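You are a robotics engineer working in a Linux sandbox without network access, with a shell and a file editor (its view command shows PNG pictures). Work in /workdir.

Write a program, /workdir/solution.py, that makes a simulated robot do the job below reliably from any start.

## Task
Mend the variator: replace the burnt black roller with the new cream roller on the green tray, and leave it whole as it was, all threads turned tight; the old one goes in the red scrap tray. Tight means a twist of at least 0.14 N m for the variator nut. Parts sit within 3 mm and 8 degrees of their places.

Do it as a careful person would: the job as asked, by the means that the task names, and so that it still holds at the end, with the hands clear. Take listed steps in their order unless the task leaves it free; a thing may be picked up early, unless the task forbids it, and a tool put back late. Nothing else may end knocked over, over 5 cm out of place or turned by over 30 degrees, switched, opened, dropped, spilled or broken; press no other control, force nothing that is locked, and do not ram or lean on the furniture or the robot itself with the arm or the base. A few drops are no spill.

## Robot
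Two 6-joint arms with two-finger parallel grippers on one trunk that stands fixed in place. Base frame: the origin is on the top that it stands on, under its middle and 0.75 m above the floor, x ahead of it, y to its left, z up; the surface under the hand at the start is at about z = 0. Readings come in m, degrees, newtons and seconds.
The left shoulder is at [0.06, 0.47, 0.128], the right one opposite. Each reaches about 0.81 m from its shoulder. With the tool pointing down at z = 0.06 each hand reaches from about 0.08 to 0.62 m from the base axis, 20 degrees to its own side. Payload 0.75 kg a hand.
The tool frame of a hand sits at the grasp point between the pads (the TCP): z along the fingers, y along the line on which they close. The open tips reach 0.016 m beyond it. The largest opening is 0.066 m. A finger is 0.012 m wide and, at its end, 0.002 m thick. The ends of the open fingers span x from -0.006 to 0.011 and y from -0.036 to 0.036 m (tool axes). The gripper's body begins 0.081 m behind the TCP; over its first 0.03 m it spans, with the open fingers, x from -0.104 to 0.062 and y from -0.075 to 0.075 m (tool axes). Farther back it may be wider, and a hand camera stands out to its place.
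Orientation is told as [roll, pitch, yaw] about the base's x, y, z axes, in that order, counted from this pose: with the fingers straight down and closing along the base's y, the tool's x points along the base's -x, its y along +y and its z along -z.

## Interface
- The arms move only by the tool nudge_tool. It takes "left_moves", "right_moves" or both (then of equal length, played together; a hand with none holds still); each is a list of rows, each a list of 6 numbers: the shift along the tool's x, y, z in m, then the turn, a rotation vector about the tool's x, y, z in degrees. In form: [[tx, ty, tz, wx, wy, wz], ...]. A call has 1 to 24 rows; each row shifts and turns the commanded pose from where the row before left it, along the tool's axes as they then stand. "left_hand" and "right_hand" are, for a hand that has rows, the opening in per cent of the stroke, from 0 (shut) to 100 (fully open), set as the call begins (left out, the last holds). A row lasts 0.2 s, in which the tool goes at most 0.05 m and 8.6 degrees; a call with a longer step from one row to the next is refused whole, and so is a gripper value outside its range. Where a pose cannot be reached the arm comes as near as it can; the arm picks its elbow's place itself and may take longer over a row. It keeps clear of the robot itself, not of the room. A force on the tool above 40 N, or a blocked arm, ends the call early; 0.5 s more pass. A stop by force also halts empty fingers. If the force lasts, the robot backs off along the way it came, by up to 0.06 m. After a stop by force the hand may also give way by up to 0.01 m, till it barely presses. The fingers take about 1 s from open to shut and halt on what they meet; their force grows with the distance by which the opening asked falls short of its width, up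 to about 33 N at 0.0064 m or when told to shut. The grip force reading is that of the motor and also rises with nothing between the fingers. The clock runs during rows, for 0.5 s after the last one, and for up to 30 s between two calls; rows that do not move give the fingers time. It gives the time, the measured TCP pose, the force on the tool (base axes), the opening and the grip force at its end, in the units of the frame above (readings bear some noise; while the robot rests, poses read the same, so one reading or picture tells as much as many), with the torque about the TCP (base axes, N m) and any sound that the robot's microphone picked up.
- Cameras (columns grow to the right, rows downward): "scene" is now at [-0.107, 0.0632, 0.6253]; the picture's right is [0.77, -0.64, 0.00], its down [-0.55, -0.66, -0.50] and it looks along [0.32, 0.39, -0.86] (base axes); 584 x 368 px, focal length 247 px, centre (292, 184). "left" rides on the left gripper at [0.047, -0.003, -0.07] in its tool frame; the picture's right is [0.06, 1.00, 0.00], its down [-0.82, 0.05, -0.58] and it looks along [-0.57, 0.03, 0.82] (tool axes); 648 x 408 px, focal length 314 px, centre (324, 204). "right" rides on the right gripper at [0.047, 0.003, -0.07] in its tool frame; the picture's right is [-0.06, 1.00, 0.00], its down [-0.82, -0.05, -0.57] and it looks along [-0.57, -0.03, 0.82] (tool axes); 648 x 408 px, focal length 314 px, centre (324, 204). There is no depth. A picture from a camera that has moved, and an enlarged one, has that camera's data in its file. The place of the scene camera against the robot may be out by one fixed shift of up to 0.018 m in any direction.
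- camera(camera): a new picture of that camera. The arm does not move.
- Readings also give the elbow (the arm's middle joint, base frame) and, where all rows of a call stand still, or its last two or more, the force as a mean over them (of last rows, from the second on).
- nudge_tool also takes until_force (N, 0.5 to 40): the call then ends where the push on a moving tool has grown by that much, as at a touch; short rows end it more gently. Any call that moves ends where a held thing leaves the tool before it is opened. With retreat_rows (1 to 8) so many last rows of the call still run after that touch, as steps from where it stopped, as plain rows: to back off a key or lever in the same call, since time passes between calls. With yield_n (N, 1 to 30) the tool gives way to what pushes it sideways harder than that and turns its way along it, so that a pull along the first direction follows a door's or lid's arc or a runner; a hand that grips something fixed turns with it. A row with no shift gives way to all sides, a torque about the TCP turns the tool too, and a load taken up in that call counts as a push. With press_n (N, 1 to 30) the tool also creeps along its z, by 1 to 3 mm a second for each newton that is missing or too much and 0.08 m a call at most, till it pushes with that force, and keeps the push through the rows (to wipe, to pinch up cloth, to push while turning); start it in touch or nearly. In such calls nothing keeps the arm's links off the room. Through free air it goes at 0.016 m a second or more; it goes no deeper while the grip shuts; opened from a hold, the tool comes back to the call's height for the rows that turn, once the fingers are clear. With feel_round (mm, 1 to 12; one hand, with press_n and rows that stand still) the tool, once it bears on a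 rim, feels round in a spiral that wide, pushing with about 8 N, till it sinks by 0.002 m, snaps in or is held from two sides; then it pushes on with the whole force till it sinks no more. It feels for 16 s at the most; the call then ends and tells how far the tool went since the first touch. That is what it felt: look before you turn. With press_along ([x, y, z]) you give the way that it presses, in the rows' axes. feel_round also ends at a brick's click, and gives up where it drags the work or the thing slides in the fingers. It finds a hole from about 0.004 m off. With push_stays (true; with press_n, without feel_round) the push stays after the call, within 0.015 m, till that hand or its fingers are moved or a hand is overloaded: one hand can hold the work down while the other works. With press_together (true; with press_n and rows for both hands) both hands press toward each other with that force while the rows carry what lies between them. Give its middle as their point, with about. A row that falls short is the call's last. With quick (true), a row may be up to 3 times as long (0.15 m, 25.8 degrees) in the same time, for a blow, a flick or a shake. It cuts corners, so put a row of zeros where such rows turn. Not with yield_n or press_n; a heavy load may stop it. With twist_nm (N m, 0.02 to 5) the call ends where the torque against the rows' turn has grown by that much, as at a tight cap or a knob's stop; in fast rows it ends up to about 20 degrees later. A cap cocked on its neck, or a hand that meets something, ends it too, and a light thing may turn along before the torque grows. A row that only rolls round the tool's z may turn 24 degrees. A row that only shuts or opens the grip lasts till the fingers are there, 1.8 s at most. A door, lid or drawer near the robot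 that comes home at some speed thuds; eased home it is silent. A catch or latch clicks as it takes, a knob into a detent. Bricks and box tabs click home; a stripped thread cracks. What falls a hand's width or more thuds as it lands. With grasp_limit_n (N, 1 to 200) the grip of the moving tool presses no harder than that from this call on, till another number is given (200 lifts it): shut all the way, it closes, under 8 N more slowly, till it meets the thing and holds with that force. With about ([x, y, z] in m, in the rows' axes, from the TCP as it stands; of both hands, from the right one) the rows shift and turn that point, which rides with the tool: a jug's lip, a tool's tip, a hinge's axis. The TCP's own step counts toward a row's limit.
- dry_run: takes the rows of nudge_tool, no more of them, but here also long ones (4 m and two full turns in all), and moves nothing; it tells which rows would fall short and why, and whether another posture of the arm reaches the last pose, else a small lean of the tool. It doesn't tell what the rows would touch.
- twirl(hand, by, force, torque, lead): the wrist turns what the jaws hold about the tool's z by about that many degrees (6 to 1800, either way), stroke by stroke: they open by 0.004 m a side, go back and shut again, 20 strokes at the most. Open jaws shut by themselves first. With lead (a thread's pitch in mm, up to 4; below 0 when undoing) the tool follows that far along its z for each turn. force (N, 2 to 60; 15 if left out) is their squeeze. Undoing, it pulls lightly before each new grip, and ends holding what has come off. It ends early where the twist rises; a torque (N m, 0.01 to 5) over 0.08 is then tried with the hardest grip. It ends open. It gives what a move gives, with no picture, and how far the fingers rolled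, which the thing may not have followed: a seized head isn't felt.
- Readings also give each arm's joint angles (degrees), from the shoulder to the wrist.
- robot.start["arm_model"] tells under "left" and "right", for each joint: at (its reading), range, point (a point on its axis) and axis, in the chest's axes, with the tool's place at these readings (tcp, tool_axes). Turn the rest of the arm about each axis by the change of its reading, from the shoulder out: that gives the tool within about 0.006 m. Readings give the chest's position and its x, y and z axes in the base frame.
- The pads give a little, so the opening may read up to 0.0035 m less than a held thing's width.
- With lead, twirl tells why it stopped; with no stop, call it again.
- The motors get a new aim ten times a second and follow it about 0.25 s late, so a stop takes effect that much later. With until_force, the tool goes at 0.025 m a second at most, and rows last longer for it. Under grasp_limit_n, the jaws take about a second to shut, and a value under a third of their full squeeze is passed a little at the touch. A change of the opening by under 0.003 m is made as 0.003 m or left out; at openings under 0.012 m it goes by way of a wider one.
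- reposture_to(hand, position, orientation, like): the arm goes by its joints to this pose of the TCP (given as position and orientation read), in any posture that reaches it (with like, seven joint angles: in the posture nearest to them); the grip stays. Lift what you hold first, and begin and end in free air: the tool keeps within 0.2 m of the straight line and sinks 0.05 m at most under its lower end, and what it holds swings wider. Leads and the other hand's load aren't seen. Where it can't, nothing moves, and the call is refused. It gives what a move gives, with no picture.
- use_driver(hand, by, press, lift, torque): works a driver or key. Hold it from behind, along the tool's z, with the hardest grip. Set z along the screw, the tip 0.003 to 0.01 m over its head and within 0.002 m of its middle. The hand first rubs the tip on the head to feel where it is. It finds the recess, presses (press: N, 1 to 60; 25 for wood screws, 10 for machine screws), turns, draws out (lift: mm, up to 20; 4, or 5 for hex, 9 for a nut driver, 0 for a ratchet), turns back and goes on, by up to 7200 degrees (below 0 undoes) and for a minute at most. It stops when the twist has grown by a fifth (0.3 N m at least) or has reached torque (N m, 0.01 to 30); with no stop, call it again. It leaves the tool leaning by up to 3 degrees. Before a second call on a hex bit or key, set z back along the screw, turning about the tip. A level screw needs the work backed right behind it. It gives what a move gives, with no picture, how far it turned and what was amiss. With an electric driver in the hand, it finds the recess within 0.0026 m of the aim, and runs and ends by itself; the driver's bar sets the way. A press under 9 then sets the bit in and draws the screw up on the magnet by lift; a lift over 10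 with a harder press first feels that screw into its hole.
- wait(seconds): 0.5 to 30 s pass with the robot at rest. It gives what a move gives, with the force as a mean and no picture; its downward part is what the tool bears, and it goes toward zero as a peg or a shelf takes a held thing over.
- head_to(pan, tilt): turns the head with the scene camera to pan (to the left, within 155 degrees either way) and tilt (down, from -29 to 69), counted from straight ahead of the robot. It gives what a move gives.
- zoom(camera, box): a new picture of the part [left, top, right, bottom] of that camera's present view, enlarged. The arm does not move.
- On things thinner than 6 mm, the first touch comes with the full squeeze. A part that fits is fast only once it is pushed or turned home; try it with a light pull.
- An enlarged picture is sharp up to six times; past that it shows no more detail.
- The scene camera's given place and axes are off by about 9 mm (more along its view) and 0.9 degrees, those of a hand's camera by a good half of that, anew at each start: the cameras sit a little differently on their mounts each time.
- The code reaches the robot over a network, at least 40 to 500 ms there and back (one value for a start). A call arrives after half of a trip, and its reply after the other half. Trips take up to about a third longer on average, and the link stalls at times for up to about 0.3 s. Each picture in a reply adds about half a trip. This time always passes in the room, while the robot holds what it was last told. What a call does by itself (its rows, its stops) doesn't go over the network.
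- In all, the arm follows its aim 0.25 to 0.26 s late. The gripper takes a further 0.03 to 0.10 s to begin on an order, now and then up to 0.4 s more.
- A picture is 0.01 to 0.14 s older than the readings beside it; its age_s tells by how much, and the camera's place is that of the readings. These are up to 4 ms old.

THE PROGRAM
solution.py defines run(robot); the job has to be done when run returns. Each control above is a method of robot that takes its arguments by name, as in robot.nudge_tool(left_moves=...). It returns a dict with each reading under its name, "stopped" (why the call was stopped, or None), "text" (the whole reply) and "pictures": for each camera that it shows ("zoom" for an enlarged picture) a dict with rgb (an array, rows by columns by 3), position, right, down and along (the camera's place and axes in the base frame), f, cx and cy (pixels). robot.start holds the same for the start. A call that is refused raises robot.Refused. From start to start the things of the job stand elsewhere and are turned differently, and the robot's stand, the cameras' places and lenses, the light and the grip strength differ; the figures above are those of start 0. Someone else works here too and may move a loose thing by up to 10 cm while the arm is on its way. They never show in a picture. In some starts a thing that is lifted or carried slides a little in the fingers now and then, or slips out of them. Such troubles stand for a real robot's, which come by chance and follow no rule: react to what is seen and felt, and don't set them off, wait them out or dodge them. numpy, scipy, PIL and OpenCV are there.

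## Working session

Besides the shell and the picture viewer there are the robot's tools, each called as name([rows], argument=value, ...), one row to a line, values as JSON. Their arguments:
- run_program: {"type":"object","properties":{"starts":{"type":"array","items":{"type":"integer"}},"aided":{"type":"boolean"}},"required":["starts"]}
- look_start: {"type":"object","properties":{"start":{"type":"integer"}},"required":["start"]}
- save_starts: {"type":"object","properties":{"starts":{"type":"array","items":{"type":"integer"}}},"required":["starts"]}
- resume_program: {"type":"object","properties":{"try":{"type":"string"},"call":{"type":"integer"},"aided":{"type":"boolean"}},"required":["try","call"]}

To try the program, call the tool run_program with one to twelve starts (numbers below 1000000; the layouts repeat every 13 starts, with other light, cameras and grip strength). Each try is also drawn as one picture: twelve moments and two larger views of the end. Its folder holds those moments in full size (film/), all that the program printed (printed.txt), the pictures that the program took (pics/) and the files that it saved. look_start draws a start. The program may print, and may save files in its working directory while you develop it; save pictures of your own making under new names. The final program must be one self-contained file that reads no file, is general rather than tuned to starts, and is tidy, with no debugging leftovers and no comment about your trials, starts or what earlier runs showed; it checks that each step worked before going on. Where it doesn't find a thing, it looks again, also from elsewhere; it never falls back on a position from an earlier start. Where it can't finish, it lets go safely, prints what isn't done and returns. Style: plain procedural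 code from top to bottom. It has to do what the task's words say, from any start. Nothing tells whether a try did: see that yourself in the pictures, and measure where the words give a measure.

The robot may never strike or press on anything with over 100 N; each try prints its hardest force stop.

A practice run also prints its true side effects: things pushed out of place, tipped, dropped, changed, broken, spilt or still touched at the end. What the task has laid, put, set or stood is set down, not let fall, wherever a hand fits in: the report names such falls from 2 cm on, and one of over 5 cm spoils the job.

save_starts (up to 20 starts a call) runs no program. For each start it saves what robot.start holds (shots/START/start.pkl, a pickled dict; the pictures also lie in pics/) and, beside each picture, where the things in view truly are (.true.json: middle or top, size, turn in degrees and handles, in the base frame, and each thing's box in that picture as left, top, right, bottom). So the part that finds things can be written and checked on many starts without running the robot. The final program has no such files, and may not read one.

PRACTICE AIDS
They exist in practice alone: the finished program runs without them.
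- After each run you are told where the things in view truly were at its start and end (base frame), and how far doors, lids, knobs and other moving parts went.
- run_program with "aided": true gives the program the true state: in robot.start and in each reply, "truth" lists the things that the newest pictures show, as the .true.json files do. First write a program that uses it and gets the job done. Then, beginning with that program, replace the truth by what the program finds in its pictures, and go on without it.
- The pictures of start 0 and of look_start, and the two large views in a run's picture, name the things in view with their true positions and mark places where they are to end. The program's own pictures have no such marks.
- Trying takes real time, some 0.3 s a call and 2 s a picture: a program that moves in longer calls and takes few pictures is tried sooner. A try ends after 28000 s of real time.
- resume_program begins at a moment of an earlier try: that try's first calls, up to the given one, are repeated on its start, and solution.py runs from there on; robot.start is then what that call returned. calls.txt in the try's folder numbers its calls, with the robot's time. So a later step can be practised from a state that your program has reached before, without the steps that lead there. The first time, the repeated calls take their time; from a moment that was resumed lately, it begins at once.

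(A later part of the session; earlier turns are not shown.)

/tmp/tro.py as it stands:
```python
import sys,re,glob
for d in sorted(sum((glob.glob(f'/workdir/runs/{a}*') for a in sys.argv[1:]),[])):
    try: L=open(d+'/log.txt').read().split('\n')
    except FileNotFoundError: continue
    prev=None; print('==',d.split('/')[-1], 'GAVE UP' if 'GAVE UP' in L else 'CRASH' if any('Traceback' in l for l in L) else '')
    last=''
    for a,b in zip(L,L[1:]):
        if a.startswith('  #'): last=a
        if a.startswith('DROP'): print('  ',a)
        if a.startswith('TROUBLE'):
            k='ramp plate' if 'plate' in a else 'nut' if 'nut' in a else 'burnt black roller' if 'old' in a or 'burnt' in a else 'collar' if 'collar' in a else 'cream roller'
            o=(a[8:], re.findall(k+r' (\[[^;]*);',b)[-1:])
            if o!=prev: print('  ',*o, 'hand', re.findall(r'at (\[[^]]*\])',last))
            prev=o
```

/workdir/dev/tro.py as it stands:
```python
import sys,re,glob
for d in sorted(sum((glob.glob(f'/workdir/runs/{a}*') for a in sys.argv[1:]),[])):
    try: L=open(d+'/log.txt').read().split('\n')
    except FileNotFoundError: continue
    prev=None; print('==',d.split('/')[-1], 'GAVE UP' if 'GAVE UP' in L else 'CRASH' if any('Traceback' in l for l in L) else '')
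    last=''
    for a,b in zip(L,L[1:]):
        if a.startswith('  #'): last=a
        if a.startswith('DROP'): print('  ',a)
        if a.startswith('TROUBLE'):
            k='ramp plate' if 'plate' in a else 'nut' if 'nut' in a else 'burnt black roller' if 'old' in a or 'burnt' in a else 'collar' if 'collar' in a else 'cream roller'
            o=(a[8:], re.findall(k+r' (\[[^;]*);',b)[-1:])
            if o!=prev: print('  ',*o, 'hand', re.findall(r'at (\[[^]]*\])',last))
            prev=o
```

run_program(starts=[112,113,114,115,116,117,118,119,120,121,122,123], aided=true)

```text
start 112: the program ran to its end; ended at 1018 s after 688 calls; force stops 0; side effects: none; picture: runs/056_start112/film.png
truly, at the start (base frame, m): variator pulley on its stand middle [0.138, 0.31, 0.045], turned -72.0 degrees; cream roller middle [0.19, 0.104, 0.014], turned 167.0 degrees; ramp plate middle [0.138, 0.31, 0.057], turned -72.0 degrees; variator nut middle [0.138, 0.31, 0.08], turned -72.0 degrees; scrap top [0.334, 0.153, 0.004], turned -82.0 degrees; clutch pressure plate middle [0.49, -0.328, 0.017], turned -80.0 degrees; cardboard scrap middle [0.53, -0.541, 0.001], turned -90.0 degrees; blue flat screwdriver middle [0.545, -0.361, 0.009], turned 93.0 degrees; worn brake shoe middle [0.475, -0.31, 0.013], turned 38.0 degrees; emery stick middle [0.394, -0.27, 0.003], turned 8.0 degrees; gear lever middle [0.629, -0.365, 0.026], turned -88.0 degrees; primary gear middle [0.666, -0.446, 0.059], turned -12.0 degrees; starter motor middle [0.661, -0.363, 0.036], turned -117.0 degrees; green wire middle [0.461, 0.581, 0.078]; clutch plate middle [0.618, -0.29, 0.039], turned -72.0 degrees; float bowl middle [0.425, -0.187, 0.018], turned -120.0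 degrees
truly, at the end (base frame, m): variator pulley on its stand middle [0.136, 0.312, 0.045], turned -74.0 degrees; ramp plate middle [0.136, 0.313, 0.057], turned -74.0 degrees; variator nut middle [0.136, 0.312, 0.08], turned 2.0 degrees; burnt black roller middle [0.327, 0.152, 0.014], turned -1.0 degrees; scrap top [0.334, 0.152, 0.004], turned -82.0 degrees; clutch pressure plate middle [0.49, -0.328, 0.017], turned -80.0 degrees; cardboard scrap middle [0.53, -0.541, 0.001], turned -90.0 degrees; blue flat screwdriver middle [0.545, -0.361, 0.009], turned 93.0 degrees; worn brake shoe middle [0.475, -0.31, 0.013], turned 38.0 degrees; emery stick middle [0.394, -0.27, 0.003], turned 8.0 degrees; gear lever middle [0.629, -0.365, 0.026], turned -88.0 degrees; primary gear middle [0.666, -0.446, 0.059], turned -12.0 degrees; green wire middle [0.461, 0.581, 0.078]; starter motor middle [0.661, -0.363, 0.036], turned -117.0 degrees; clutch plate middle [0.618, -0.29, 0.039], turned -72.0 degrees; float bowl middle [0.425, -0.187, 0.018], turned -120.0 degrees
truly, parts that move: choke lever turns from 0 (shut) to 45 (open) degrees: -0 at the start, -0 to -0 on the way, -0 at the end; fuel tap lever turns from 0 (shut) to 90 (open) degrees: 0 at the start, 0 to 0 on the way, 0 at the end
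Could not fit the new roller yet: the new roller slipped out of the fingers
Could not put on the ramp plate yet: the plate slipped out of the fingers
Could not screw on the nut yet: the nut slipped out of the fingers
Could not screw on the nut yet: the nut is stuck
DONE

start 113: the program ran to its end; ended at 632 s after 521 calls; force stops 0; side effects: none; picture: runs/056_start113/film.png
truly, at the start (base frame, m): variator pulley on its stand middle [0.283, 0.322, 0.045], turned -55.0 degrees; cream roller middle [0.231, 0.112, 0.014], turned -166.0 degrees; ramp plate middle [0.283, 0.322, 0.057], turned -55.0 degrees; variator nut middle [0.283, 0.322, 0.08], turned -55.0 degrees; scrap top [0.354, 0.161, 0.004], turned -90.0 degrees; green wire middle [0.461, 0.581, 0.078]; clutch pressure plate middle [0.49, -0.328, 0.017], turned -80.0 degrees; cardboard scrap middle [0.53, -0.541, 0.001], turned -90.0 degrees; blue flat screwdriver middle [0.545, -0.361, 0.009], turned 93.0 degrees; worn brake shoe middle [0.475, -0.31, 0.013], turned 38.0 degrees; emery stick middle [0.394, -0.27, 0.003], turned 8.0 degrees; gear lever middle [0.629, -0.365, 0.026], turned -88.0 degrees; primary gear middle [0.666, -0.446, 0.059], turned -12.0 degrees; steel brake shoe middle [0.517, 0.22, 0.051], turned 45.0 degrees; bent wire pick middle [0.686, 0.434, 0.122], turned -90.0 degrees; starter motor middle [0.661, -0.363, 0.036], turned -117.0 degrees
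truly, at the end (base frame, m): variator pulley on its stand middle [0.283, 0.322, 0.045], turned -55.0 degrees; cream roller middle [0.304, 0.293, 0.04], turned -55.0 degrees; cream roller middle [0.319, 0.326, 0.04], turned 5.0 degrees; cream roller middle [0.268, 0.29, 0.04], turned 61.0 degrees; ramp plate middle [0.284, 0.323, 0.057], turned -54.0 degrees; spacer collar middle [0.284, 0.322, 0.069], turned -58.0 degrees; variator nut middle [0.283, 0.322, 0.08], turned 169.0 degrees; burnt black roller middle [0.352, 0.162, 0.014], turned 5.0 degrees; scrap top [0.354, 0.161, 0.004], turned -90.0 degrees; green wire middle [0.461, 0.581, 0.078]; clutch pressure plate middle [0.49, -0.328, 0.017], turned -80.0 degrees; cardboard scrap middle [0.53, -0.541, 0.001], turned -90.0 degrees; blue flat screwdriver middle [0.545, -0.361, 0.009], turned 93.0 degrees; worn brake shoe middle [0.475, -0.31, 0.013], turned 38.0 degrees; emery stick middle [0.394, -0.27, 0.003], turned 8.0 degrees; gear lever middle [0.629, -0.365, 0.026], turned -88.0 degrees
truly, parts that move: fuel tap lever turns from 0 (shut) to 90 (open) degrees: 0 at the start, 0 to 0 on the way, 0 at the end; choke lever turns from 0 (shut) to 45 (open) degrees: -0 at the start, -0 to -0 on the way, -0 at the end
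Could not put on the ramp plate yet: the plate slipped out of the fingers
DONE

start 114: the program ran to its end; ended at 686 s after 457 calls; force stops 0; side effects: none; picture: runs/056_start114/film.png
truly, at the start (base frame, m): variator pulley on its stand middle [0.18, 0.317, 0.045], turned -77.0 degrees; cream roller middle [0.208, 0.111, 0.014], turned -165.0 degrees; ramp plate middle [0.18, 0.317, 0.057], turned -77.0 degrees; variator nut middle [0.18, 0.317, 0.08], turned -77.0 degrees; scrap top [0.325, 0.141, 0.004], turned 177.0 degrees; clutch pressure plate middle [0.49, -0.328, 0.017], turned -80.0 degrees; cardboard scrap middle [0.53, -0.541, 0.001], turned -90.0 degrees; blue flat screwdriver middle [0.545, -0.361, 0.009], turned 93.0 degrees; worn brake shoe middle [0.475, -0.31, 0.013], turned 38.0 degrees; emery stick middle [0.394, -0.27, 0.003], turned 8.0 degrees; gear lever middle [0.629, -0.365, 0.026], turned -88.0 degrees; primary gear middle [0.666, -0.446, 0.059], turned -12.0 degrees; starter motor middle [0.661, -0.363, 0.036], turned -117.0 degrees; clutch plate middle [0.618, -0.29, 0.039], turned -72.0 degrees; float bowl middle [0.425, -0.187, 0.018], turned -120.0 degrees; red scrap tray middle [0.325, 0.141, 0.009], turned 177.0 degrees
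truly, at the end (base frame, m): variator pulley on its stand middle [0.18, 0.317, 0.045], turned -77.0 degrees; ramp plate middle [0.18, 0.317, 0.057], turned -77.0 degrees; variator nut middle [0.18, 0.317, 0.08], turned 141.0 degrees; burnt black roller middle [0.322, 0.138, 0.014], turned 0.0 degrees; scrap top [0.325, 0.141, 0.004], turned 177.0 degrees; clutch pressure plate middle [0.49, -0.328, 0.017], turned -80.0 degrees; cardboard scrap middle [0.53, -0.541, 0.001], turned -90.0 degrees; blue flat screwdriver middle [0.545, -0.361, 0.009], turned 93.0 degrees; worn brake shoe middle [0.475, -0.31, 0.013], turned 38.0 degrees; emery stick middle [0.394, -0.27, 0.003], turned 8.0 degrees; gear lever middle [0.629, -0.365, 0.026], turned -88.0 degrees; primary gear middle [0.666, -0.446, 0.059], turned -12.0 degrees; starter motor middle [0.661, -0.363, 0.036], turned -117.0 degrees; red scrap tray middle [0.325, 0.141, 0.009], turned 177.0 degrees; clutch plate middle [0.618, -0.29, 0.039], turned -72.0 degrees; float bowl middle [0.425, -0.187, 0.018], turned -120.0 degrees
truly, parts that move: choke lever turns from 0 (shut) to 45 (open) degrees: -0 at the start, -0 to -0 on the way, -0 at the end; fuel tap lever turns from 0 (shut) to 90 (open) degrees: 0 at the start, 0 to 0 on the way, 0 at the end
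Could not take off the ramp plate yet: the plate slipped out of the fingers
DONE

start 115: the program ran to its end; ended at 699 s after 607 calls; force stops 0; side effects: none; picture: runs/056_start115/film.png
truly, at the start (base frame, m): variator pulley on its stand middle [0.202, 0.303, 0.045], turned -103.0 degrees; cream roller middle [0.23, 0.087, 0.014], turned -168.0 degrees; ramp plate middle [0.202, 0.303, 0.057], turned -103.0 degrees; variator nut middle [0.202, 0.303, 0.08], turned -103.0 degrees; scrap top [0.353, 0.156, 0.004], turned -97.0 degrees; clutch pressure plate middle [0.49, -0.328, 0.017], turned -80.0 degrees; cardboard scrap middle [0.53, -0.541, 0.001], turned -90.0 degrees; blue flat screwdriver middle [0.545, -0.361, 0.009], turned 93.0 degrees; worn brake shoe middle [0.475, -0.31, 0.013], turned 38.0 degrees; emery stick middle [0.394, -0.27, 0.003], turned 8.0 degrees; gear lever middle [0.629, -0.365, 0.026], turned -88.0 degrees; primary gear middle [0.666, -0.446, 0.059], turned -12.0 degrees; starter motor middle [0.661, -0.363, 0.036], turned -117.0 degrees; clutch plate middle [0.618, -0.29, 0.039], turned -72.0 degrees; float bowl middle [0.425, -0.187, 0.018], turned -120.0 degrees; finned cylinder middle [0.688, -0.445, 0.022], turned 105.0 degrees
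truly, at the end (base frame, m): variator pulley on its stand middle [0.201, 0.305, 0.045], turned -101.0 degrees; ramp plate middle [0.201, 0.305, 0.057], turned -101.0 degrees; variator nut middle [0.201, 0.305, 0.08], turned 139.0 degrees; burnt black roller middle [0.347, 0.154, 0.014], turned -4.0 degrees; scrap top [0.353, 0.156, 0.004], turned -97.0 degrees; clutch pressure plate middle [0.49, -0.328, 0.017], turned -80.0 degrees; cardboard scrap middle [0.53, -0.541, 0.001], turned -90.0 degrees; blue flat screwdriver middle [0.545, -0.361, 0.009], turned 93.0 degrees; worn brake shoe middle [0.475, -0.31, 0.013], turned 38.0 degrees; emery stick middle [0.394, -0.27, 0.003], turned 8.0 degrees; gear lever middle [0.629, -0.365, 0.026], turned -88.0 degrees; primary gear middle [0.666, -0.446, 0.059], turned -12.0 degrees; starter motor middle [0.661, -0.363, 0.036], turned -117.0 degrees; clutch plate middle [0.618, -0.29, 0.039], turned -72.0 degrees; float bowl middle [0.425, -0.187, 0.018], turned -120.0 degrees; finned cylinder middle [0.688, -0.445, 0.022], turned 105.0 degrees
truly, parts that move: fuel tap lever turns from 0 (shut) to 90 (open) degrees: 0 at the start, 0 to 0 on the way, 0 at the end; choke lever turns from 0 (shut) to 45 (open) degrees: -0 at the start, -0 to -0 on the way, -0 at the end
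Could not take off the collar yet: the collar slipped out of the fingers
Could not take off the collar yet: the collar slipped out of the fingers
Could not put on the ramp plate yet: the plate slipped out of the fingers
Could not put on the ramp plate yet: the plate slipped out of the fingers
DONE

start 116: the program ran to its end; ended at 876 s after 577 calls; force stops 0; side effects: none; picture: runs/056_start116/film.png
truly, at the start (base frame, m): variator pulley on its stand middle [0.208, 0.314, 0.045], turned -40.0 degrees; cream roller middle [0.219, 0.117, 0.014], turned -151.0 degrees; ramp plate middle [0.208, 0.314, 0.057], turned -40.0 degrees; variator nut middle [0.208, 0.314, 0.08], turned -40.0 degrees; scrap top [0.357, 0.148, 0.004], turned -80.0 degrees; clutch pressure plate middle [0.49, -0.328, 0.017], turned -80.0 degrees; cardboard scrap middle [0.53, -0.541, 0.001], turned -90.0 degrees; blue flat screwdriver middle [0.545, -0.361, 0.009], turned 93.0 degrees; worn brake shoe middle [0.475, -0.31, 0.013], turned 38.0 degrees; emery stick middle [0.394, -0.27, 0.003], turned 8.0 degrees; gear lever middle [0.629, -0.365, 0.026], turned -88.0 degrees; primary gear middle [0.666, -0.446, 0.059], turned -12.0 degrees; starter motor middle [0.661, -0.363, 0.036], turned -117.0 degrees; clutch plate middle [0.618, -0.29, 0.039], turned -72.0 degrees; float bowl middle [0.425, -0.187, 0.018], turned -120.0 degrees; finned cylinder middle [0.688, -0.445, 0.022], turned 105.0 degrees
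truly, at the end (base frame, m): variator pulley on its stand middle [0.207, 0.314, 0.045], turned -41.0 degrees; ramp plate middle [0.207, 0.314, 0.057], turned -41.0 degrees; variator nut middle [0.207, 0.314, 0.08], turned -164.0 degrees; burnt black roller middle [0.353, 0.166, 0.012], turned -6.0 degrees; scrap top [0.357, 0.148, 0.004], turned -80.0 degrees; clutch pressure plate middle [0.49, -0.328, 0.017], turned -80.0 degrees; cardboard scrap middle [0.53, -0.541, 0.001], turned -90.0 degrees; blue flat screwdriver middle [0.545, -0.361, 0.009], turned 93.0 degrees; worn brake shoe middle [0.475, -0.31, 0.013], turned 38.0 degrees; emery stick middle [0.394, -0.27, 0.003], turned 8.0 degrees; gear lever middle [0.629, -0.365, 0.026], turned -88.0 degrees; primary gear middle [0.666, -0.446, 0.059], turned -12.0 degrees; starter motor middle [0.661, -0.363, 0.036], turned -117.0 degrees; clutch plate middle [0.618, -0.29, 0.039], turned -72.0 degrees; float bowl middle [0.425, -0.187, 0.018], turned -120.0 degrees; finned cylinder middle [0.688, -0.445, 0.022], turned 105.0 degrees
truly, parts that move: choke lever turns from 0 (shut) to 45 (open) degrees: -0 at the start, -0 to -0 on the way, -0 at the end
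Could not take off the collar yet: the collar slipped out of the fingers
Could not put the burnt roller in the scrap tray yet: the old roller slipped out of the fingers
Could not put on the collar yet: the collar slipped out of the fingers
DONE

start 117: the program ran to its end; ended at 605 s after 486 calls; force stops 0; side effects: none; picture: runs/056_start117/film.png
truly, at the start (base frame, m): variator pulley on its stand middle [0.315, 0.287, 0.045], turned -69.0 degrees; cream roller middle [0.209, 0.096, 0.014], turned -172.0 degrees; ramp plate middle [0.315, 0.287, 0.057], turned -69.0 degrees; spacer collar middle [0.315, 0.287, 0.069], turned -69.0 degrees; variator nut middle [0.315, 0.287, 0.08], turned -69.0 degrees; scrap top [0.326, 0.139, 0.004], turned -93.0 degrees; clutch pressure plate middle [0.49, -0.328, 0.017], turned -80.0 degrees; cardboard scrap middle [0.53, -0.541, 0.001], turned -90.0 degrees; blue flat screwdriver middle [0.545, -0.361, 0.009], turned 93.0 degrees; worn brake shoe middle [0.475, -0.31, 0.013], turned 38.0 degrees; emery stick middle [0.394, -0.27, 0.003], turned 8.0 degrees; gear lever middle [0.629, -0.365, 0.026], turned -88.0 degrees; primary gear middle [0.666, -0.446, 0.059], turned -12.0 degrees; starter motor middle [0.661, -0.363, 0.036], turned -117.0 degrees; clutch plate middle [0.618, -0.29, 0.039], turned -72.0 degrees; float bowl middle [0.425, -0.187, 0.018], turned -120.0 degrees
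truly, at the end (base frame, m): variator pulley on its stand middle [0.315, 0.287, 0.045], turned -69.0 degrees; cream roller middle [0.328, 0.254, 0.04], turned -69.0 degrees; cream roller middle [0.35, 0.281, 0.04], turned -9.0 degrees; cream roller middle [0.28, 0.293, 0.04], turned 171.0 degrees; cream roller middle [0.292, 0.26, 0.04], turned 45.0 degrees; ramp plate middle [0.315, 0.287, 0.057], turned -69.0 degrees; spacer collar middle [0.315, 0.287, 0.069], turned -69.0 degrees; variator nut middle [0.315, 0.287, 0.08], turned 39.0 degrees; burnt black roller middle [0.322, 0.138, 0.014], turned 1.0 degrees; scrap top [0.326, 0.139, 0.004], turned -93.0 degrees; clutch pressure plate middle [0.49, -0.328, 0.017], turned -80.0 degrees; cardboard scrap middle [0.53, -0.541, 0.001], turned -90.0 degrees; blue flat screwdriver middle [0.545, -0.361, 0.009], turned 93.0 degrees; worn brake shoe middle [0.475, -0.31, 0.013], turned 38.0 degrees; emery stick middle [0.394, -0.27, 0.003], turned 8.0 degrees; gear lever middle [0.629, -0.365, 0.026], turned -88.0 degrees
truly, parts that move: choke lever turns from 0 (shut) to 45 (open) degrees: -0 at the start, -0 to -0 on the way, -0 at the end; fuel tap lever turns from 0 (shut) to 90 (open) degrees: 0 at the start, 0 to 0 on the way, 0 at the end
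Could not screw on the nut yet: the nut slipped out of the fingers
DONE

start 118: the program ran to its end; ended at 1247 s after 1136 calls; force stops 0; side effects: none; picture: runs/056_start118/film.png
truly, at the start (base frame, m): variator pulley on its stand middle [0.305, 0.31, 0.045], turned -86.0 degrees; cream roller middle [0.207, 0.102, 0.014], turned 156.0 degrees; ramp plate middle [0.305, 0.31, 0.057], turned -86.0 degrees; spacer collar middle [0.305, 0.31, 0.069], turned -86.0 degrees; variator nut middle [0.305, 0.31, 0.08], turned -86.0 degrees; scrap top [0.359, 0.154, 0.004], turned -173.0 degrees; clutch pressure plate middle [0.49, -0.328, 0.017], turned -80.0 degrees; cardboard scrap middle [0.53, -0.541, 0.001], turned -90.0 degrees; blue flat screwdriver middle [0.545, -0.361, 0.009], turned 93.0 degrees; worn brake shoe middle [0.475, -0.31, 0.013], turned 38.0 degrees; emery stick middle [0.394, -0.27, 0.003], turned 8.0 degrees; gear lever middle [0.629, -0.365, 0.026], turned -88.0 degrees; primary gear middle [0.666, -0.446, 0.059], turned -12.0 degrees; starter motor middle [0.661, -0.363, 0.036], turned -117.0 degrees; clutch plate middle [0.618, -0.29, 0.039], turned -72.0 degrees; float bowl middle [0.425, -0.187, 0.018], turned -120.0 degrees
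truly, at the end (base frame, m): variator pulley on its stand middle [0.287, 0.323, 0.045], turned -84.0 degrees; cream roller middle [0.207, 0.102, 0.014], turned 156.0 degrees; ramp plate middle [0.287, 0.323, 0.057], turned -84.0 degrees; spacer collar middle [0.287, 0.323, 0.069], turned -83.0 degrees; variator nut middle [0.287, 0.323, 0.091], turned 133.0 degrees; scrap top [0.359, 0.154, 0.004], turned -173.0 degrees; clutch pressure plate middle [0.49, -0.328, 0.017], turned -80.0 degrees; cardboard scrap middle [0.53, -0.541, 0.001], turned -90.0 degrees; blue flat screwdriver middle [0.545, -0.361, 0.009], turned 93.0 degrees; worn brake shoe middle [0.475, -0.31, 0.013], turned 38.0 degrees; emery stick middle [0.394, -0.27, 0.003], turned 8.0 degrees; gear lever middle [0.629, -0.365, 0.026], turned -88.0 degrees; primary gear middle [0.666, -0.446, 0.059], turned -12.0 degrees; starter motor middle [0.661, -0.363, 0.036], turned -117.0 degrees; clutch plate middle [0.618, -0.29, 0.039], turned -72.0 degrees; float bowl middle [0.425, -0.187, 0.018], turned -120.0 degrees
truly, parts that move: choke lever turns from 0 (shut) to 45 (open) degrees: -0 at the start, -0 to -0 on the way, -0 at the end; fuel tap lever turns from 0 (shut) to 90 (open) degrees: 0 at the start, 0 to 0 on the way, 0 at the end; air screw turns from 0 (shut) to 1440 (open) degrees: -0 at the start, -0 to -0 on the way, -0 at the end
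Could not take off the nut yet: the nut slipped out of the fingers
Could not take off the nut yet: the nut is stuck
Could not take off the nut yet: the nut slipped out of the fingers
Could not take off the nut yet: the nut is nowhere to be seen
Could not take off the nut yet: the nut is nowhere to be seen
Could not take off the nut yet: the nut is nowhere to be seen
Could not take off the nut yet: the nut is nowhere to be seen
GAVE UP

start 119: the program ran to its end; ended at 965 s after 715 calls; force stops 0; side effects: none; picture: runs/056_start119/film.png
truly, at the start (base frame, m): variator pulley on its stand middle [0.29, 0.28, 0.045], turned -89.0 degrees; cream roller middle [0.208, 0.126, 0.014], turned -155.0 degrees; ramp plate middle [0.29, 0.28, 0.057], turned -89.0 degrees; spacer collar middle [0.29, 0.28, 0.069], turned -89.0 degrees; variator nut middle [0.29, 0.28, 0.08], turned -89.0 degrees; scrap top [0.351, 0.14, 0.004], turned 97.0 degrees; clutch pressure plate middle [0.49, -0.328, 0.017], turned -80.0 degrees; cardboard scrap middle [0.53, -0.541, 0.001], turned -90.0 degrees; blue flat screwdriver middle [0.545, -0.361, 0.009], turned 93.0 degrees; worn brake shoe middle [0.475, -0.31, 0.013], turned 38.0 degrees; emery stick middle [0.394, -0.27, 0.003], turned 8.0 degrees; gear lever middle [0.629, -0.365, 0.026], turned -88.0 degrees; primary gear middle [0.666, -0.446, 0.059], turned -12.0 degrees; green wire middle [0.461, 0.581, 0.078]; starter motor middle [0.661, -0.363, 0.036], turned -117.0 degrees; clutch plate middle [0.618, -0.29, 0.039], turned -72.0 degrees
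truly, at the end (base frame, m): variator pulley on its stand middle [0.29, 0.28, 0.045], turned -89.0 degrees; cream roller middle [0.321, 0.262, 0.04], turned -29.0 degrees; cream roller middle [0.321, 0.298, 0.04], turned 31.0 degrees; ramp plate middle [0.29, 0.28, 0.057], turned -88.0 degrees; spacer collar middle [0.29, 0.28, 0.069], turned -97.0 degrees; variator nut middle [0.29, 0.28, 0.08], turned -26.0 degrees; burnt black roller middle [0.348, 0.14, 0.014], turned 1.0 degrees; scrap top [0.351, 0.14, 0.004], turned 97.0 degrees; clutch pressure plate middle [0.49, -0.328, 0.017], turned -80.0 degrees; blue flat screwdriver middle [0.545, -0.361, 0.009], turned 93.0 degrees; cardboard scrap middle [0.53, -0.541, 0.001], turned -90.0 degrees; worn brake shoe middle [0.475, -0.31, 0.013], turned 38.0 degrees; emery stick middle [0.394, -0.27, 0.003], turned 8.0 degrees; gear lever middle [0.629, -0.365, 0.026], turned -88.0 degrees; primary gear middle [0.666, -0.446, 0.059], turned -12.0 degrees; green wire middle [0.461, 0.581, 0.078]
truly, parts that move: fuel tap lever turns from 0 (shut) to 90 (open) degrees: 0 at the start, 0 to 0 on the way, 0 at the end; choke lever turns from 0 (shut) to 45 (open) degrees: -0 at the start, -0 to -0 on the way, -0 at the end
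Could not take off the collar yet: the collar slipped out of the fingers
Could not fit the new roller yet: the new roller slipped out of the fingers
Could not put on the ramp plate yet: the plate is not where it was
Could not screw on the nut yet: the nut slipped out of the fingers
DONE

start 120: the program ran to its end; ended at 653 s after 487 calls; force stops 0; side effects: none; picture: runs/056_start120/film.png
truly, at the start (base frame, m): variator pulley on its stand middle [0.159, 0.274, 0.045], turned -101.0 degrees; cream roller middle [0.204, 0.113, 0.014], turned -159.0 degrees; ramp plate middle [0.159, 0.274, 0.057], turned -101.0 degrees; variator nut middle [0.159, 0.274, 0.08], turned -101.0 degrees; scrap top [0.337, 0.14, 0.004], turned -101.0 degrees; clutch pressure plate middle [0.49, -0.328, 0.017], turned -80.0 degrees; cardboard scrap middle [0.53, -0.541, 0.001], turned -90.0 degrees; blue flat screwdriver middle [0.545, -0.361, 0.009], turned 93.0 degrees; worn brake shoe middle [0.475, -0.31, 0.013], turned 38.0 degrees; emery stick middle [0.394, -0.27, 0.003], turned 8.0 degrees; gear lever middle [0.629, -0.365, 0.026], turned -88.0 degrees; primary gear middle [0.666, -0.446, 0.059], turned -12.0 degrees; starter motor middle [0.661, -0.363, 0.036], turned -117.0 degrees; clutch plate middle [0.618, -0.29, 0.039], turned -72.0 degrees; float bowl middle [0.425, -0.187, 0.018], turned -120.0 degrees; finned cylinder middle [0.688, -0.445, 0.022], turned 105.0 degrees
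truly, at the end (base frame, m): variator pulley on its stand middle [0.158, 0.276, 0.045], turned -103.0 degrees; ramp plate middle [0.158, 0.276, 0.057], turned -103.0 degrees; spacer collar middle [0.158, 0.276, 0.069], turned -101.0 degrees; variator nut middle [0.158, 0.276, 0.08], turned 135.0 degrees; burnt black roller middle [0.332, 0.138, 0.014], turned 3.0 degrees; scrap top [0.337, 0.14, 0.004], turned -101.0 degrees; clutch pressure plate middle [0.49, -0.328, 0.017], turned -80.0 degrees; cardboard scrap middle [0.53, -0.541, 0.001], turned -90.0 degrees; blue flat screwdriver middle [0.545, -0.361, 0.009], turned 93.0 degrees; worn brake shoe middle [0.475, -0.31, 0.013], turned 38.0 degrees; emery stick middle [0.394, -0.27, 0.003], turned 8.0 degrees; gear lever middle [0.629, -0.365, 0.026], turned -88.0 degrees; primary gear middle [0.666, -0.446, 0.059], turned -12.0 degrees; starter motor middle [0.661, -0.363, 0.036], turned -117.0 degrees; clutch plate middle [0.618, -0.29, 0.039], turned -72.0 degrees; float bowl middle [0.425, -0.187, 0.018], turned -120.0 degrees
truly, parts that move: choke lever turns from 0 (shut) to 45 (open) degrees: -0 at the start, -0 to -0 on the way, -0 at the end; fuel tap lever turns from 0 (shut) to 90 (open) degrees: 0 at the start, 0 to 0 on the way, 0 at the end
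Could not take off the ramp plate yet: the plate slipped out of the fingers
DONE

start 121: the program ran to its end; ended at 716 s after 468 calls; force stops 0; side effects: none; picture: runs/056_start121/film.png
truly, at the start (base frame, m): variator pulley on its stand middle [0.253, 0.335, 0.045], turned -36.0 degrees; cream roller middle [0.213, 0.112, 0.014], turned 148.0 degrees; ramp plate middle [0.253, 0.335, 0.057], turned -36.0 degrees; variator nut middle [0.253, 0.335, 0.08], turned -36.0 degrees; scrap top [0.352, 0.177, 0.004], turned -77.0 degrees; clutch pressure plate middle [0.49, -0.328, 0.017], turned -80.0 degrees; cardboard scrap middle [0.53, -0.541, 0.001], turned -90.0 degrees; blue flat screwdriver middle [0.545, -0.361, 0.009], turned 93.0 degrees; worn brake shoe middle [0.475, -0.31, 0.013], turned 38.0 degrees; emery stick middle [0.394, -0.27, 0.003], turned 8.0 degrees; gear lever middle [0.629, -0.365, 0.026], turned -88.0 degrees; primary gear middle [0.666, -0.446, 0.059], turned -12.0 degrees; starter motor middle [0.661, -0.363, 0.036], turned -117.0 degrees; clutch plate middle [0.618, -0.29, 0.039], turned -72.0 degrees; float bowl middle [0.425, -0.187, 0.018], turned -120.0 degrees; finned cylinder middle [0.688, -0.445, 0.022], turned 105.0 degrees
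truly, at the end (base frame, m): variator pulley on its stand middle [0.253, 0.335, 0.045], turned -36.0 degrees; cream roller middle [0.282, 0.314, 0.04], turned -36.0 degrees; cream roller middle [0.285, 0.35, 0.04], turned 24.0 degrees; ramp plate middle [0.253, 0.335, 0.057], turned -36.0 degrees; variator nut middle [0.253, 0.335, 0.08], turned -147.0 degrees; burnt black roller middle [0.347, 0.176, 0.014], turned 1.0 degrees; scrap top [0.352, 0.176, 0.004], turned -77.0 degrees; clutch pressure plate middle [0.49, -0.328, 0.017], turned -80.0 degrees; cardboard scrap middle [0.53, -0.541, 0.001], turned -90.0 degrees; blue flat screwdriver middle [0.545, -0.361, 0.009], turned 93.0 degrees; worn brake shoe middle [0.475, -0.31, 0.013], turned 38.0 degrees; emery stick middle [0.394, -0.27, 0.003], turned 8.0 degrees; gear lever middle [0.629, -0.365, 0.026], turned -88.0 degrees; primary gear middle [0.666, -0.446, 0.059], turned -12.0 degrees; starter motor middle [0.661, -0.363, 0.036], turned -117.0 degrees; clutch plate middle [0.618, -0.29, 0.039], turned -72.0 degrees
truly, parts that move: choke lever turns from 0 (shut) to 45 (open) degrees: -0 at the start, -0 to -0 on the way, -0 at the end; fuel tap lever turns from 0 (shut) to 90 (open) degrees: 0 at the start, 0 to 0 on the way, 0 at the end
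Could not take off the ramp plate yet: the plate slipped out of the fingers
DONE

start 122: the program ran to its end; ended at 845 s after 576 calls; force stops 0; side effects: none; picture: runs/056_start122/film.png
truly, at the start (base frame, m): variator pulley on its stand middle [0.224, 0.309, 0.045], turned -53.0 degrees; cream roller middle [0.223, 0.099, 0.014], turned -163.0 degrees; ramp plate middle [0.224, 0.309, 0.057], turned -53.0 degrees; variator nut middle [0.224, 0.309, 0.08], turned -53.0 degrees; scrap top [0.334, 0.145, 0.004], turned -89.0 degrees; clutch pressure plate middle [0.49, -0.328, 0.017], turned -80.0 degrees; cardboard scrap middle [0.53, -0.541, 0.001], turned -90.0 degrees; blue flat screwdriver middle [0.545, -0.361, 0.009], turned 93.0 degrees; worn brake shoe middle [0.475, -0.31, 0.013], turned 38.0 degrees; emery stick middle [0.394, -0.27, 0.003], turned 8.0 degrees; gear lever middle [0.629, -0.365, 0.026], turned -88.0 degrees; primary gear middle [0.666, -0.446, 0.059], turned -12.0 degrees; starter motor middle [0.661, -0.363, 0.036], turned -117.0 degrees; clutch plate middle [0.618, -0.29, 0.039], turned -72.0 degrees; float bowl middle [0.425, -0.187, 0.018], turned -120.0 degrees; finned cylinder middle [0.688, -0.445, 0.022], turned 105.0 degrees
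truly, at the end (base frame, m): variator pulley on its stand middle [0.224, 0.309, 0.045], turned -53.0 degrees; cream roller middle [0.259, 0.314, 0.04], turned 7.0 degrees; ramp plate middle [0.224, 0.309, 0.057], turned -54.0 degrees; variator nut middle [0.224, 0.309, 0.08], turned -154.0 degrees; burnt black roller middle [0.325, 0.14, 0.014], turned 0.0 degrees; scrap top [0.334, 0.145, 0.004], turned -89.0 degrees; clutch pressure plate middle [0.49, -0.328, 0.017], turned -80.0 degrees; cardboard scrap middle [0.53, -0.541, 0.001], turned -90.0 degrees; blue flat screwdriver middle [0.545, -0.361, 0.009], turned 93.0 degrees; worn brake shoe middle [0.475, -0.31, 0.013], turned 38.0 degrees; emery stick middle [0.394, -0.27, 0.003], turned 8.0 degrees; gear lever middle [0.629, -0.365, 0.026], turned -88.0 degrees; primary gear middle [0.666, -0.446, 0.059], turned -12.0 degrees; starter motor middle [0.661, -0.363, 0.036], turned -117.0 degrees; clutch plate middle [0.618, -0.29, 0.039], turned -72.0 degrees; float bowl middle [0.425, -0.187, 0.018], turned -120.0 degrees
truly, parts that move: choke lever turns from 0 (shut) to 45 (open) degrees: -0 at the start, -0 to -0 on the way, -0 at the end; fuel tap lever turns from 0 (shut) to 90 (open) degrees: 0 at the start, 0 to 0 on the way, 0 at the end
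Could not put on the collar yet: the collar slipped out of the fingers
DONE

start 123: the program ran to its end; ended at 828 s after 672 calls; force stops 0; side effects: none; picture: runs/056_start123/film.png
truly, at the start (base frame, m): variator pulley on its stand middle [0.265, 0.294, 0.045], turned -80.0 degrees; cream roller middle [0.244, 0.13, 0.014], turned -178.0 degrees; ramp plate middle [0.265, 0.294, 0.057], turned -80.0 degrees; variator nut middle [0.265, 0.294, 0.08], turned -80.0 degrees; scrap top [0.358, 0.145, 0.004], turned -78.0 degrees; clutch pressure plate middle [0.49, -0.328, 0.017], turned -80.0 degrees; cardboard scrap middle [0.53, -0.541, 0.001], turned -90.0 degrees; blue flat screwdriver middle [0.545, -0.361, 0.009], turned 93.0 degrees; worn brake shoe middle [0.475, -0.31, 0.013], turned 38.0 degrees; emery stick middle [0.394, -0.27, 0.003], turned 8.0 degrees; gear lever middle [0.629, -0.365, 0.026], turned -88.0 degrees; primary gear middle [0.666, -0.446, 0.059], turned -12.0 degrees; steel brake shoe middle [0.517, 0.22, 0.051], turned 45.0 degrees; green wire middle [0.461, 0.581, 0.078]; starter motor middle [0.661, -0.363, 0.036], turned -117.0 degrees; clutch plate middle [0.618, -0.29, 0.039], turned -72.0 degrees
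truly, at the end (base frame, m): variator pulley on its stand middle [0.265, 0.294, 0.045], turned -80.0 degrees; cream roller middle [0.298, 0.282, 0.04], turned -21.0 degrees; cream roller middle [0.292, 0.317, 0.04], turned 39.0 degrees; ramp plate middle [0.265, 0.295, 0.057], turned -21.0 degrees; variator nut middle [0.265, 0.294, 0.08], turned 88.0 degrees; burnt black roller middle [0.353, 0.144, 0.014], turned -3.0 degrees; scrap top [0.358, 0.145, 0.004], turned -78.0 degrees; clutch pressure plate middle [0.49, -0.328, 0.017], turned -80.0 degrees; cardboard scrap middle [0.53, -0.541, 0.001], turned -90.0 degrees; blue flat screwdriver middle [0.545, -0.361, 0.009], turned 93.0 degrees; worn brake shoe middle [0.475, -0.31, 0.013], turned 38.0 degrees; emery stick middle [0.394, -0.27, 0.003], turned 8.0 degrees; gear lever middle [0.629, -0.365, 0.026], turned -88.0 degrees; primary gear middle [0.666, -0.446, 0.059], turned -12.0 degrees; steel brake shoe middle [0.517, 0.22, 0.051], turned 45.0 degrees; green wire middle [0.461, 0.581, 0.078]
truly, parts that move: choke lever turns from 0 (shut) to 45 (open) degrees: -0 at the start, -0 to -0 on the way, -0 at the end; fuel tap lever turns from 0 (shut) to 90 (open) degrees: 0 at the start, 0 to 0 on the way, 0 at the end
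Could not take off the ramp plate yet: the plate slipped out of the fingers
Could not fit the new roller yet: the new roller slipped out of the fingers
Could not put on the collar yet: the collar slipped out of the fingers
Could not screw on the nut yet: the nut is not where it was
DONE
```

```bash
cd /workdir && python dev/tro.py 056
```

```text
== 056_start112 
   DROP new roller [118.1, 285.3, 46.3] axis [141.9, 312.6, 0.0]
   fit the new roller the new roller slipped out of the fingers ['[115.0, 282.0, 44.0] 138.0 139'] hand ['[123.3, 287.6, 71.1]']
   DROP plate [141.9, 316.0, 113.4] axis [142.7, 312.6, 0.0]
   put on the ramp plate the plate slipped out of the fingers ['[138.0, 310.0, 57.0] -74.0 0'] hand ['[144.0, 310.7, 122.0]']
   DROP nut [142.4, 312.6, 94.3] axis [142.7, 312.4, 0.0]
   screw on the nut the nut slipped out of the fingers ['[138.0, 310.0, 91.0] -175.0 0'] hand ['[143.3, 311.2, 113.3]']
   screw on the nut the nut is stuck ['[137.0, 312.0, 94.0] -174.0 1'] hand ['[141.8, 312.8, 107.8]']
== 056_start113 
   DROP plate [286.8, 329.7, 100.2] axis [288.2, 329.3, 0.0]
   put on the ramp plate the plate slipped out of the fingers ['[284.0, 322.0, 57.0] -55.0 0'] hand ['[290.3, 328.3, 107.0]']
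== 056_start114 
   DROP plate [86.3, 217.1, 13.6] axis [180.3, 316.6, 0.0]
   take off the ramp plate the plate slipped out of the fingers ['[87.0, 217.0, 7.0] -109.0 0'] hand ['[85.1, 212.6, 28.4]']
== 056_start115 
   take off the collar the collar slipped out of the fingers ['[202.0, 304.0, 71.0] -103.0 9'] hand ['[200.1, 303.5, 109.7]']
   take off the collar the collar slipped out of the fingers ['[81.0, 271.0, 5.0] -142.0 0'] hand ['[79.7, 268.0, 30.2]']
   DROP plate [201.1, 303.2, 76.2] axis [201.5, 302.5, 0.0]
   put on the ramp plate the plate slipped out of the fingers ['[203.0, 304.0, 57.0] -103.0 0'] hand ['[203.1, 299.8, 93.9]']
   put on the ramp plate the plate slipped out of the fingers ['[201.0, 305.0, 57.0] -101.0 0'] hand ['[200.0, 304.9, 88.8]']
== 056_start116 
   DROP collar [197.0, 308.1, 95.7] axis [200.1, 305.6, 0.0]
   take off the collar the collar slipped out of the fingers ['[208.0, 314.0, 69.0] -46.0 0'] hand ['[80.1, 272.5, 66.5]']
   DROP plate [97.4, 176.1, 13.0] axis [200.7, 306.0, 0.0]
   DROP old roller [346.2, 143.5, 33.9] axis [198.3, 306.5, 0.0]
   put the burnt roller in the scrap tray the old roller slipped out of the fingers ['[353.0, 166.0, 12.0] -6.0 0'] hand ['[344.2, 142.4, 61.8]']
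   DROP collar [201.2, 305.6, 80.5] axis [200.0, 305.0, 0.0]
   put on the collar the collar slipped out of the fingers ['[207.0, 314.0, 69.0] -46.0 0'] hand ['[203.2, 302.6, 95.5]']
== 056_start117 
   DROP plate [106.1, 276.8, 1.0] axis [316.4, 288.8, 0.0]
   DROP nut [258.9, 268.5, 72.3] axis [316.2, 289.1, 0.0]
   screw on the nut the nut slipped out of the fingers ['[224.0, 226.0, 7.0] -130.0 0'] hand ['[312.5, 289.7, 132.6]']
== 056_start118 GAVE UP
   take off the nut the nut slipped out of the fingers ['[305.0, 310.0, 91.0] 133.0 0'] hand ['[308.7, 329.6, 111.6]']
   take off the nut the nut is stuck ['[299.0, 314.0, 91.0] 132.0 0'] hand ['[298.9, 316.4, 106.2]']
   take off the nut the nut slipped out of the fingers ['[287.0, 323.0, 91.0] 133.0 0'] hand ['[286.9, 323.8, 121.9]']
   take off the nut the nut is nowhere to be seen ['[287.0, 323.0, 91.0] 133.0 0'] hand ['[138.9, 125.7, 144.8]']
   take off the nut the nut is nowhere to be seen [] hand ['[137.7, 127.2, 142.2]']
   take off the nut the nut is nowhere to be seen ['[287.0, 323.0, 91.0] 133.0 0'] hand ['[48.3, 132.9, 174.5]']
== 056_start119 
   DROP collar [177.9, 232.5, 52.6] axis [293.4, 282.8, 0.0]
   take off the collar the collar slipped out of the fingers ['[175.0, 232.0, 5.0] -121.0 0'] hand ['[180.6, 226.0, 41.3]']
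   DROP new roller [261.5, 263.9, 51.6] axis [293.8, 283.0, 0.0]
   fit the new roller the new roller slipped out of the fingers ['[260.0, 261.0, 40.0] -149.0 90'] hand ['[265.5, 266.6, 74.7]']
   put on the ramp plate the plate is not where it was ['[19.0, 281.0, 7.0] -139.0 0'] hand ['[89.8, 271.8, 39.5]']
   DROP nut [249.0, 395.6, 40.9] axis [293.6, 282.9, 0.0]
   screw on the nut the nut slipped out of the fingers ['[214.0, 413.0, 7.0] 84.0 180'] hand ['[289.2, 285.9, 131.6]']
== 056_start120 
   take off the ramp plate the plate slipped out of the fingers ['[158.0, 276.0, 57.0] -103.0 0'] hand ['[156.5, 282.7, 99.6]']
== 056_start121 
   DROP plate [283.2, 451.7, 74.5] axis [251.6, 335.7, 0.0]
   take off the ramp plate the plate slipped out of the fingers ['[284.0, 454.0, 7.0] -6.0 0'] hand ['[292.5, 465.5, 93.7]']
== 056_start122 
   DROP plate [76.0, 296.2, 8.6] axis [220.8, 305.3, 0.0]
   DROP collar [215.0, 311.2, 110.8] axis [220.4, 304.9, 0.0]
   put on the collar the collar slipped out of the fingers ['[173.0, 385.0, 13.0] -132.0 90'] hand ['[223.1, 302.9, 119.1]']
== 056_start123 
   DROP plate [244.1, 276.6, 109.6] axis [264.1, 288.3, 0.0]
   take off the ramp plate the plate slipped out of the fingers ['[157.0, 235.0, 7.0] -91.0 0'] hand ['[96.6, 180.8, 66.7]']
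   DROP new roller [235.2, 265.1, 52.9] axis [262.4, 289.2, 0.0]
   fit the new roller the new roller slipped out of the fingers ['[238.0, 270.0, 44.0] 133.0 136'] hand ['[237.7, 269.0, 76.6]']
   DROP collar [263.4, 289.2, 80.6] axis [263.7, 288.9, 0.0]
   put on the collar the collar slipped out of the fingers ['[265.0, 294.0, 69.0] -79.0 0'] hand ['[266.1, 286.9, 94.1]']
   screw on the nut the nut is not where it was ['[99.0, 277.0, 7.0] -99.0 0'] hand ['[139.3, 269.7, 75.8]']
```

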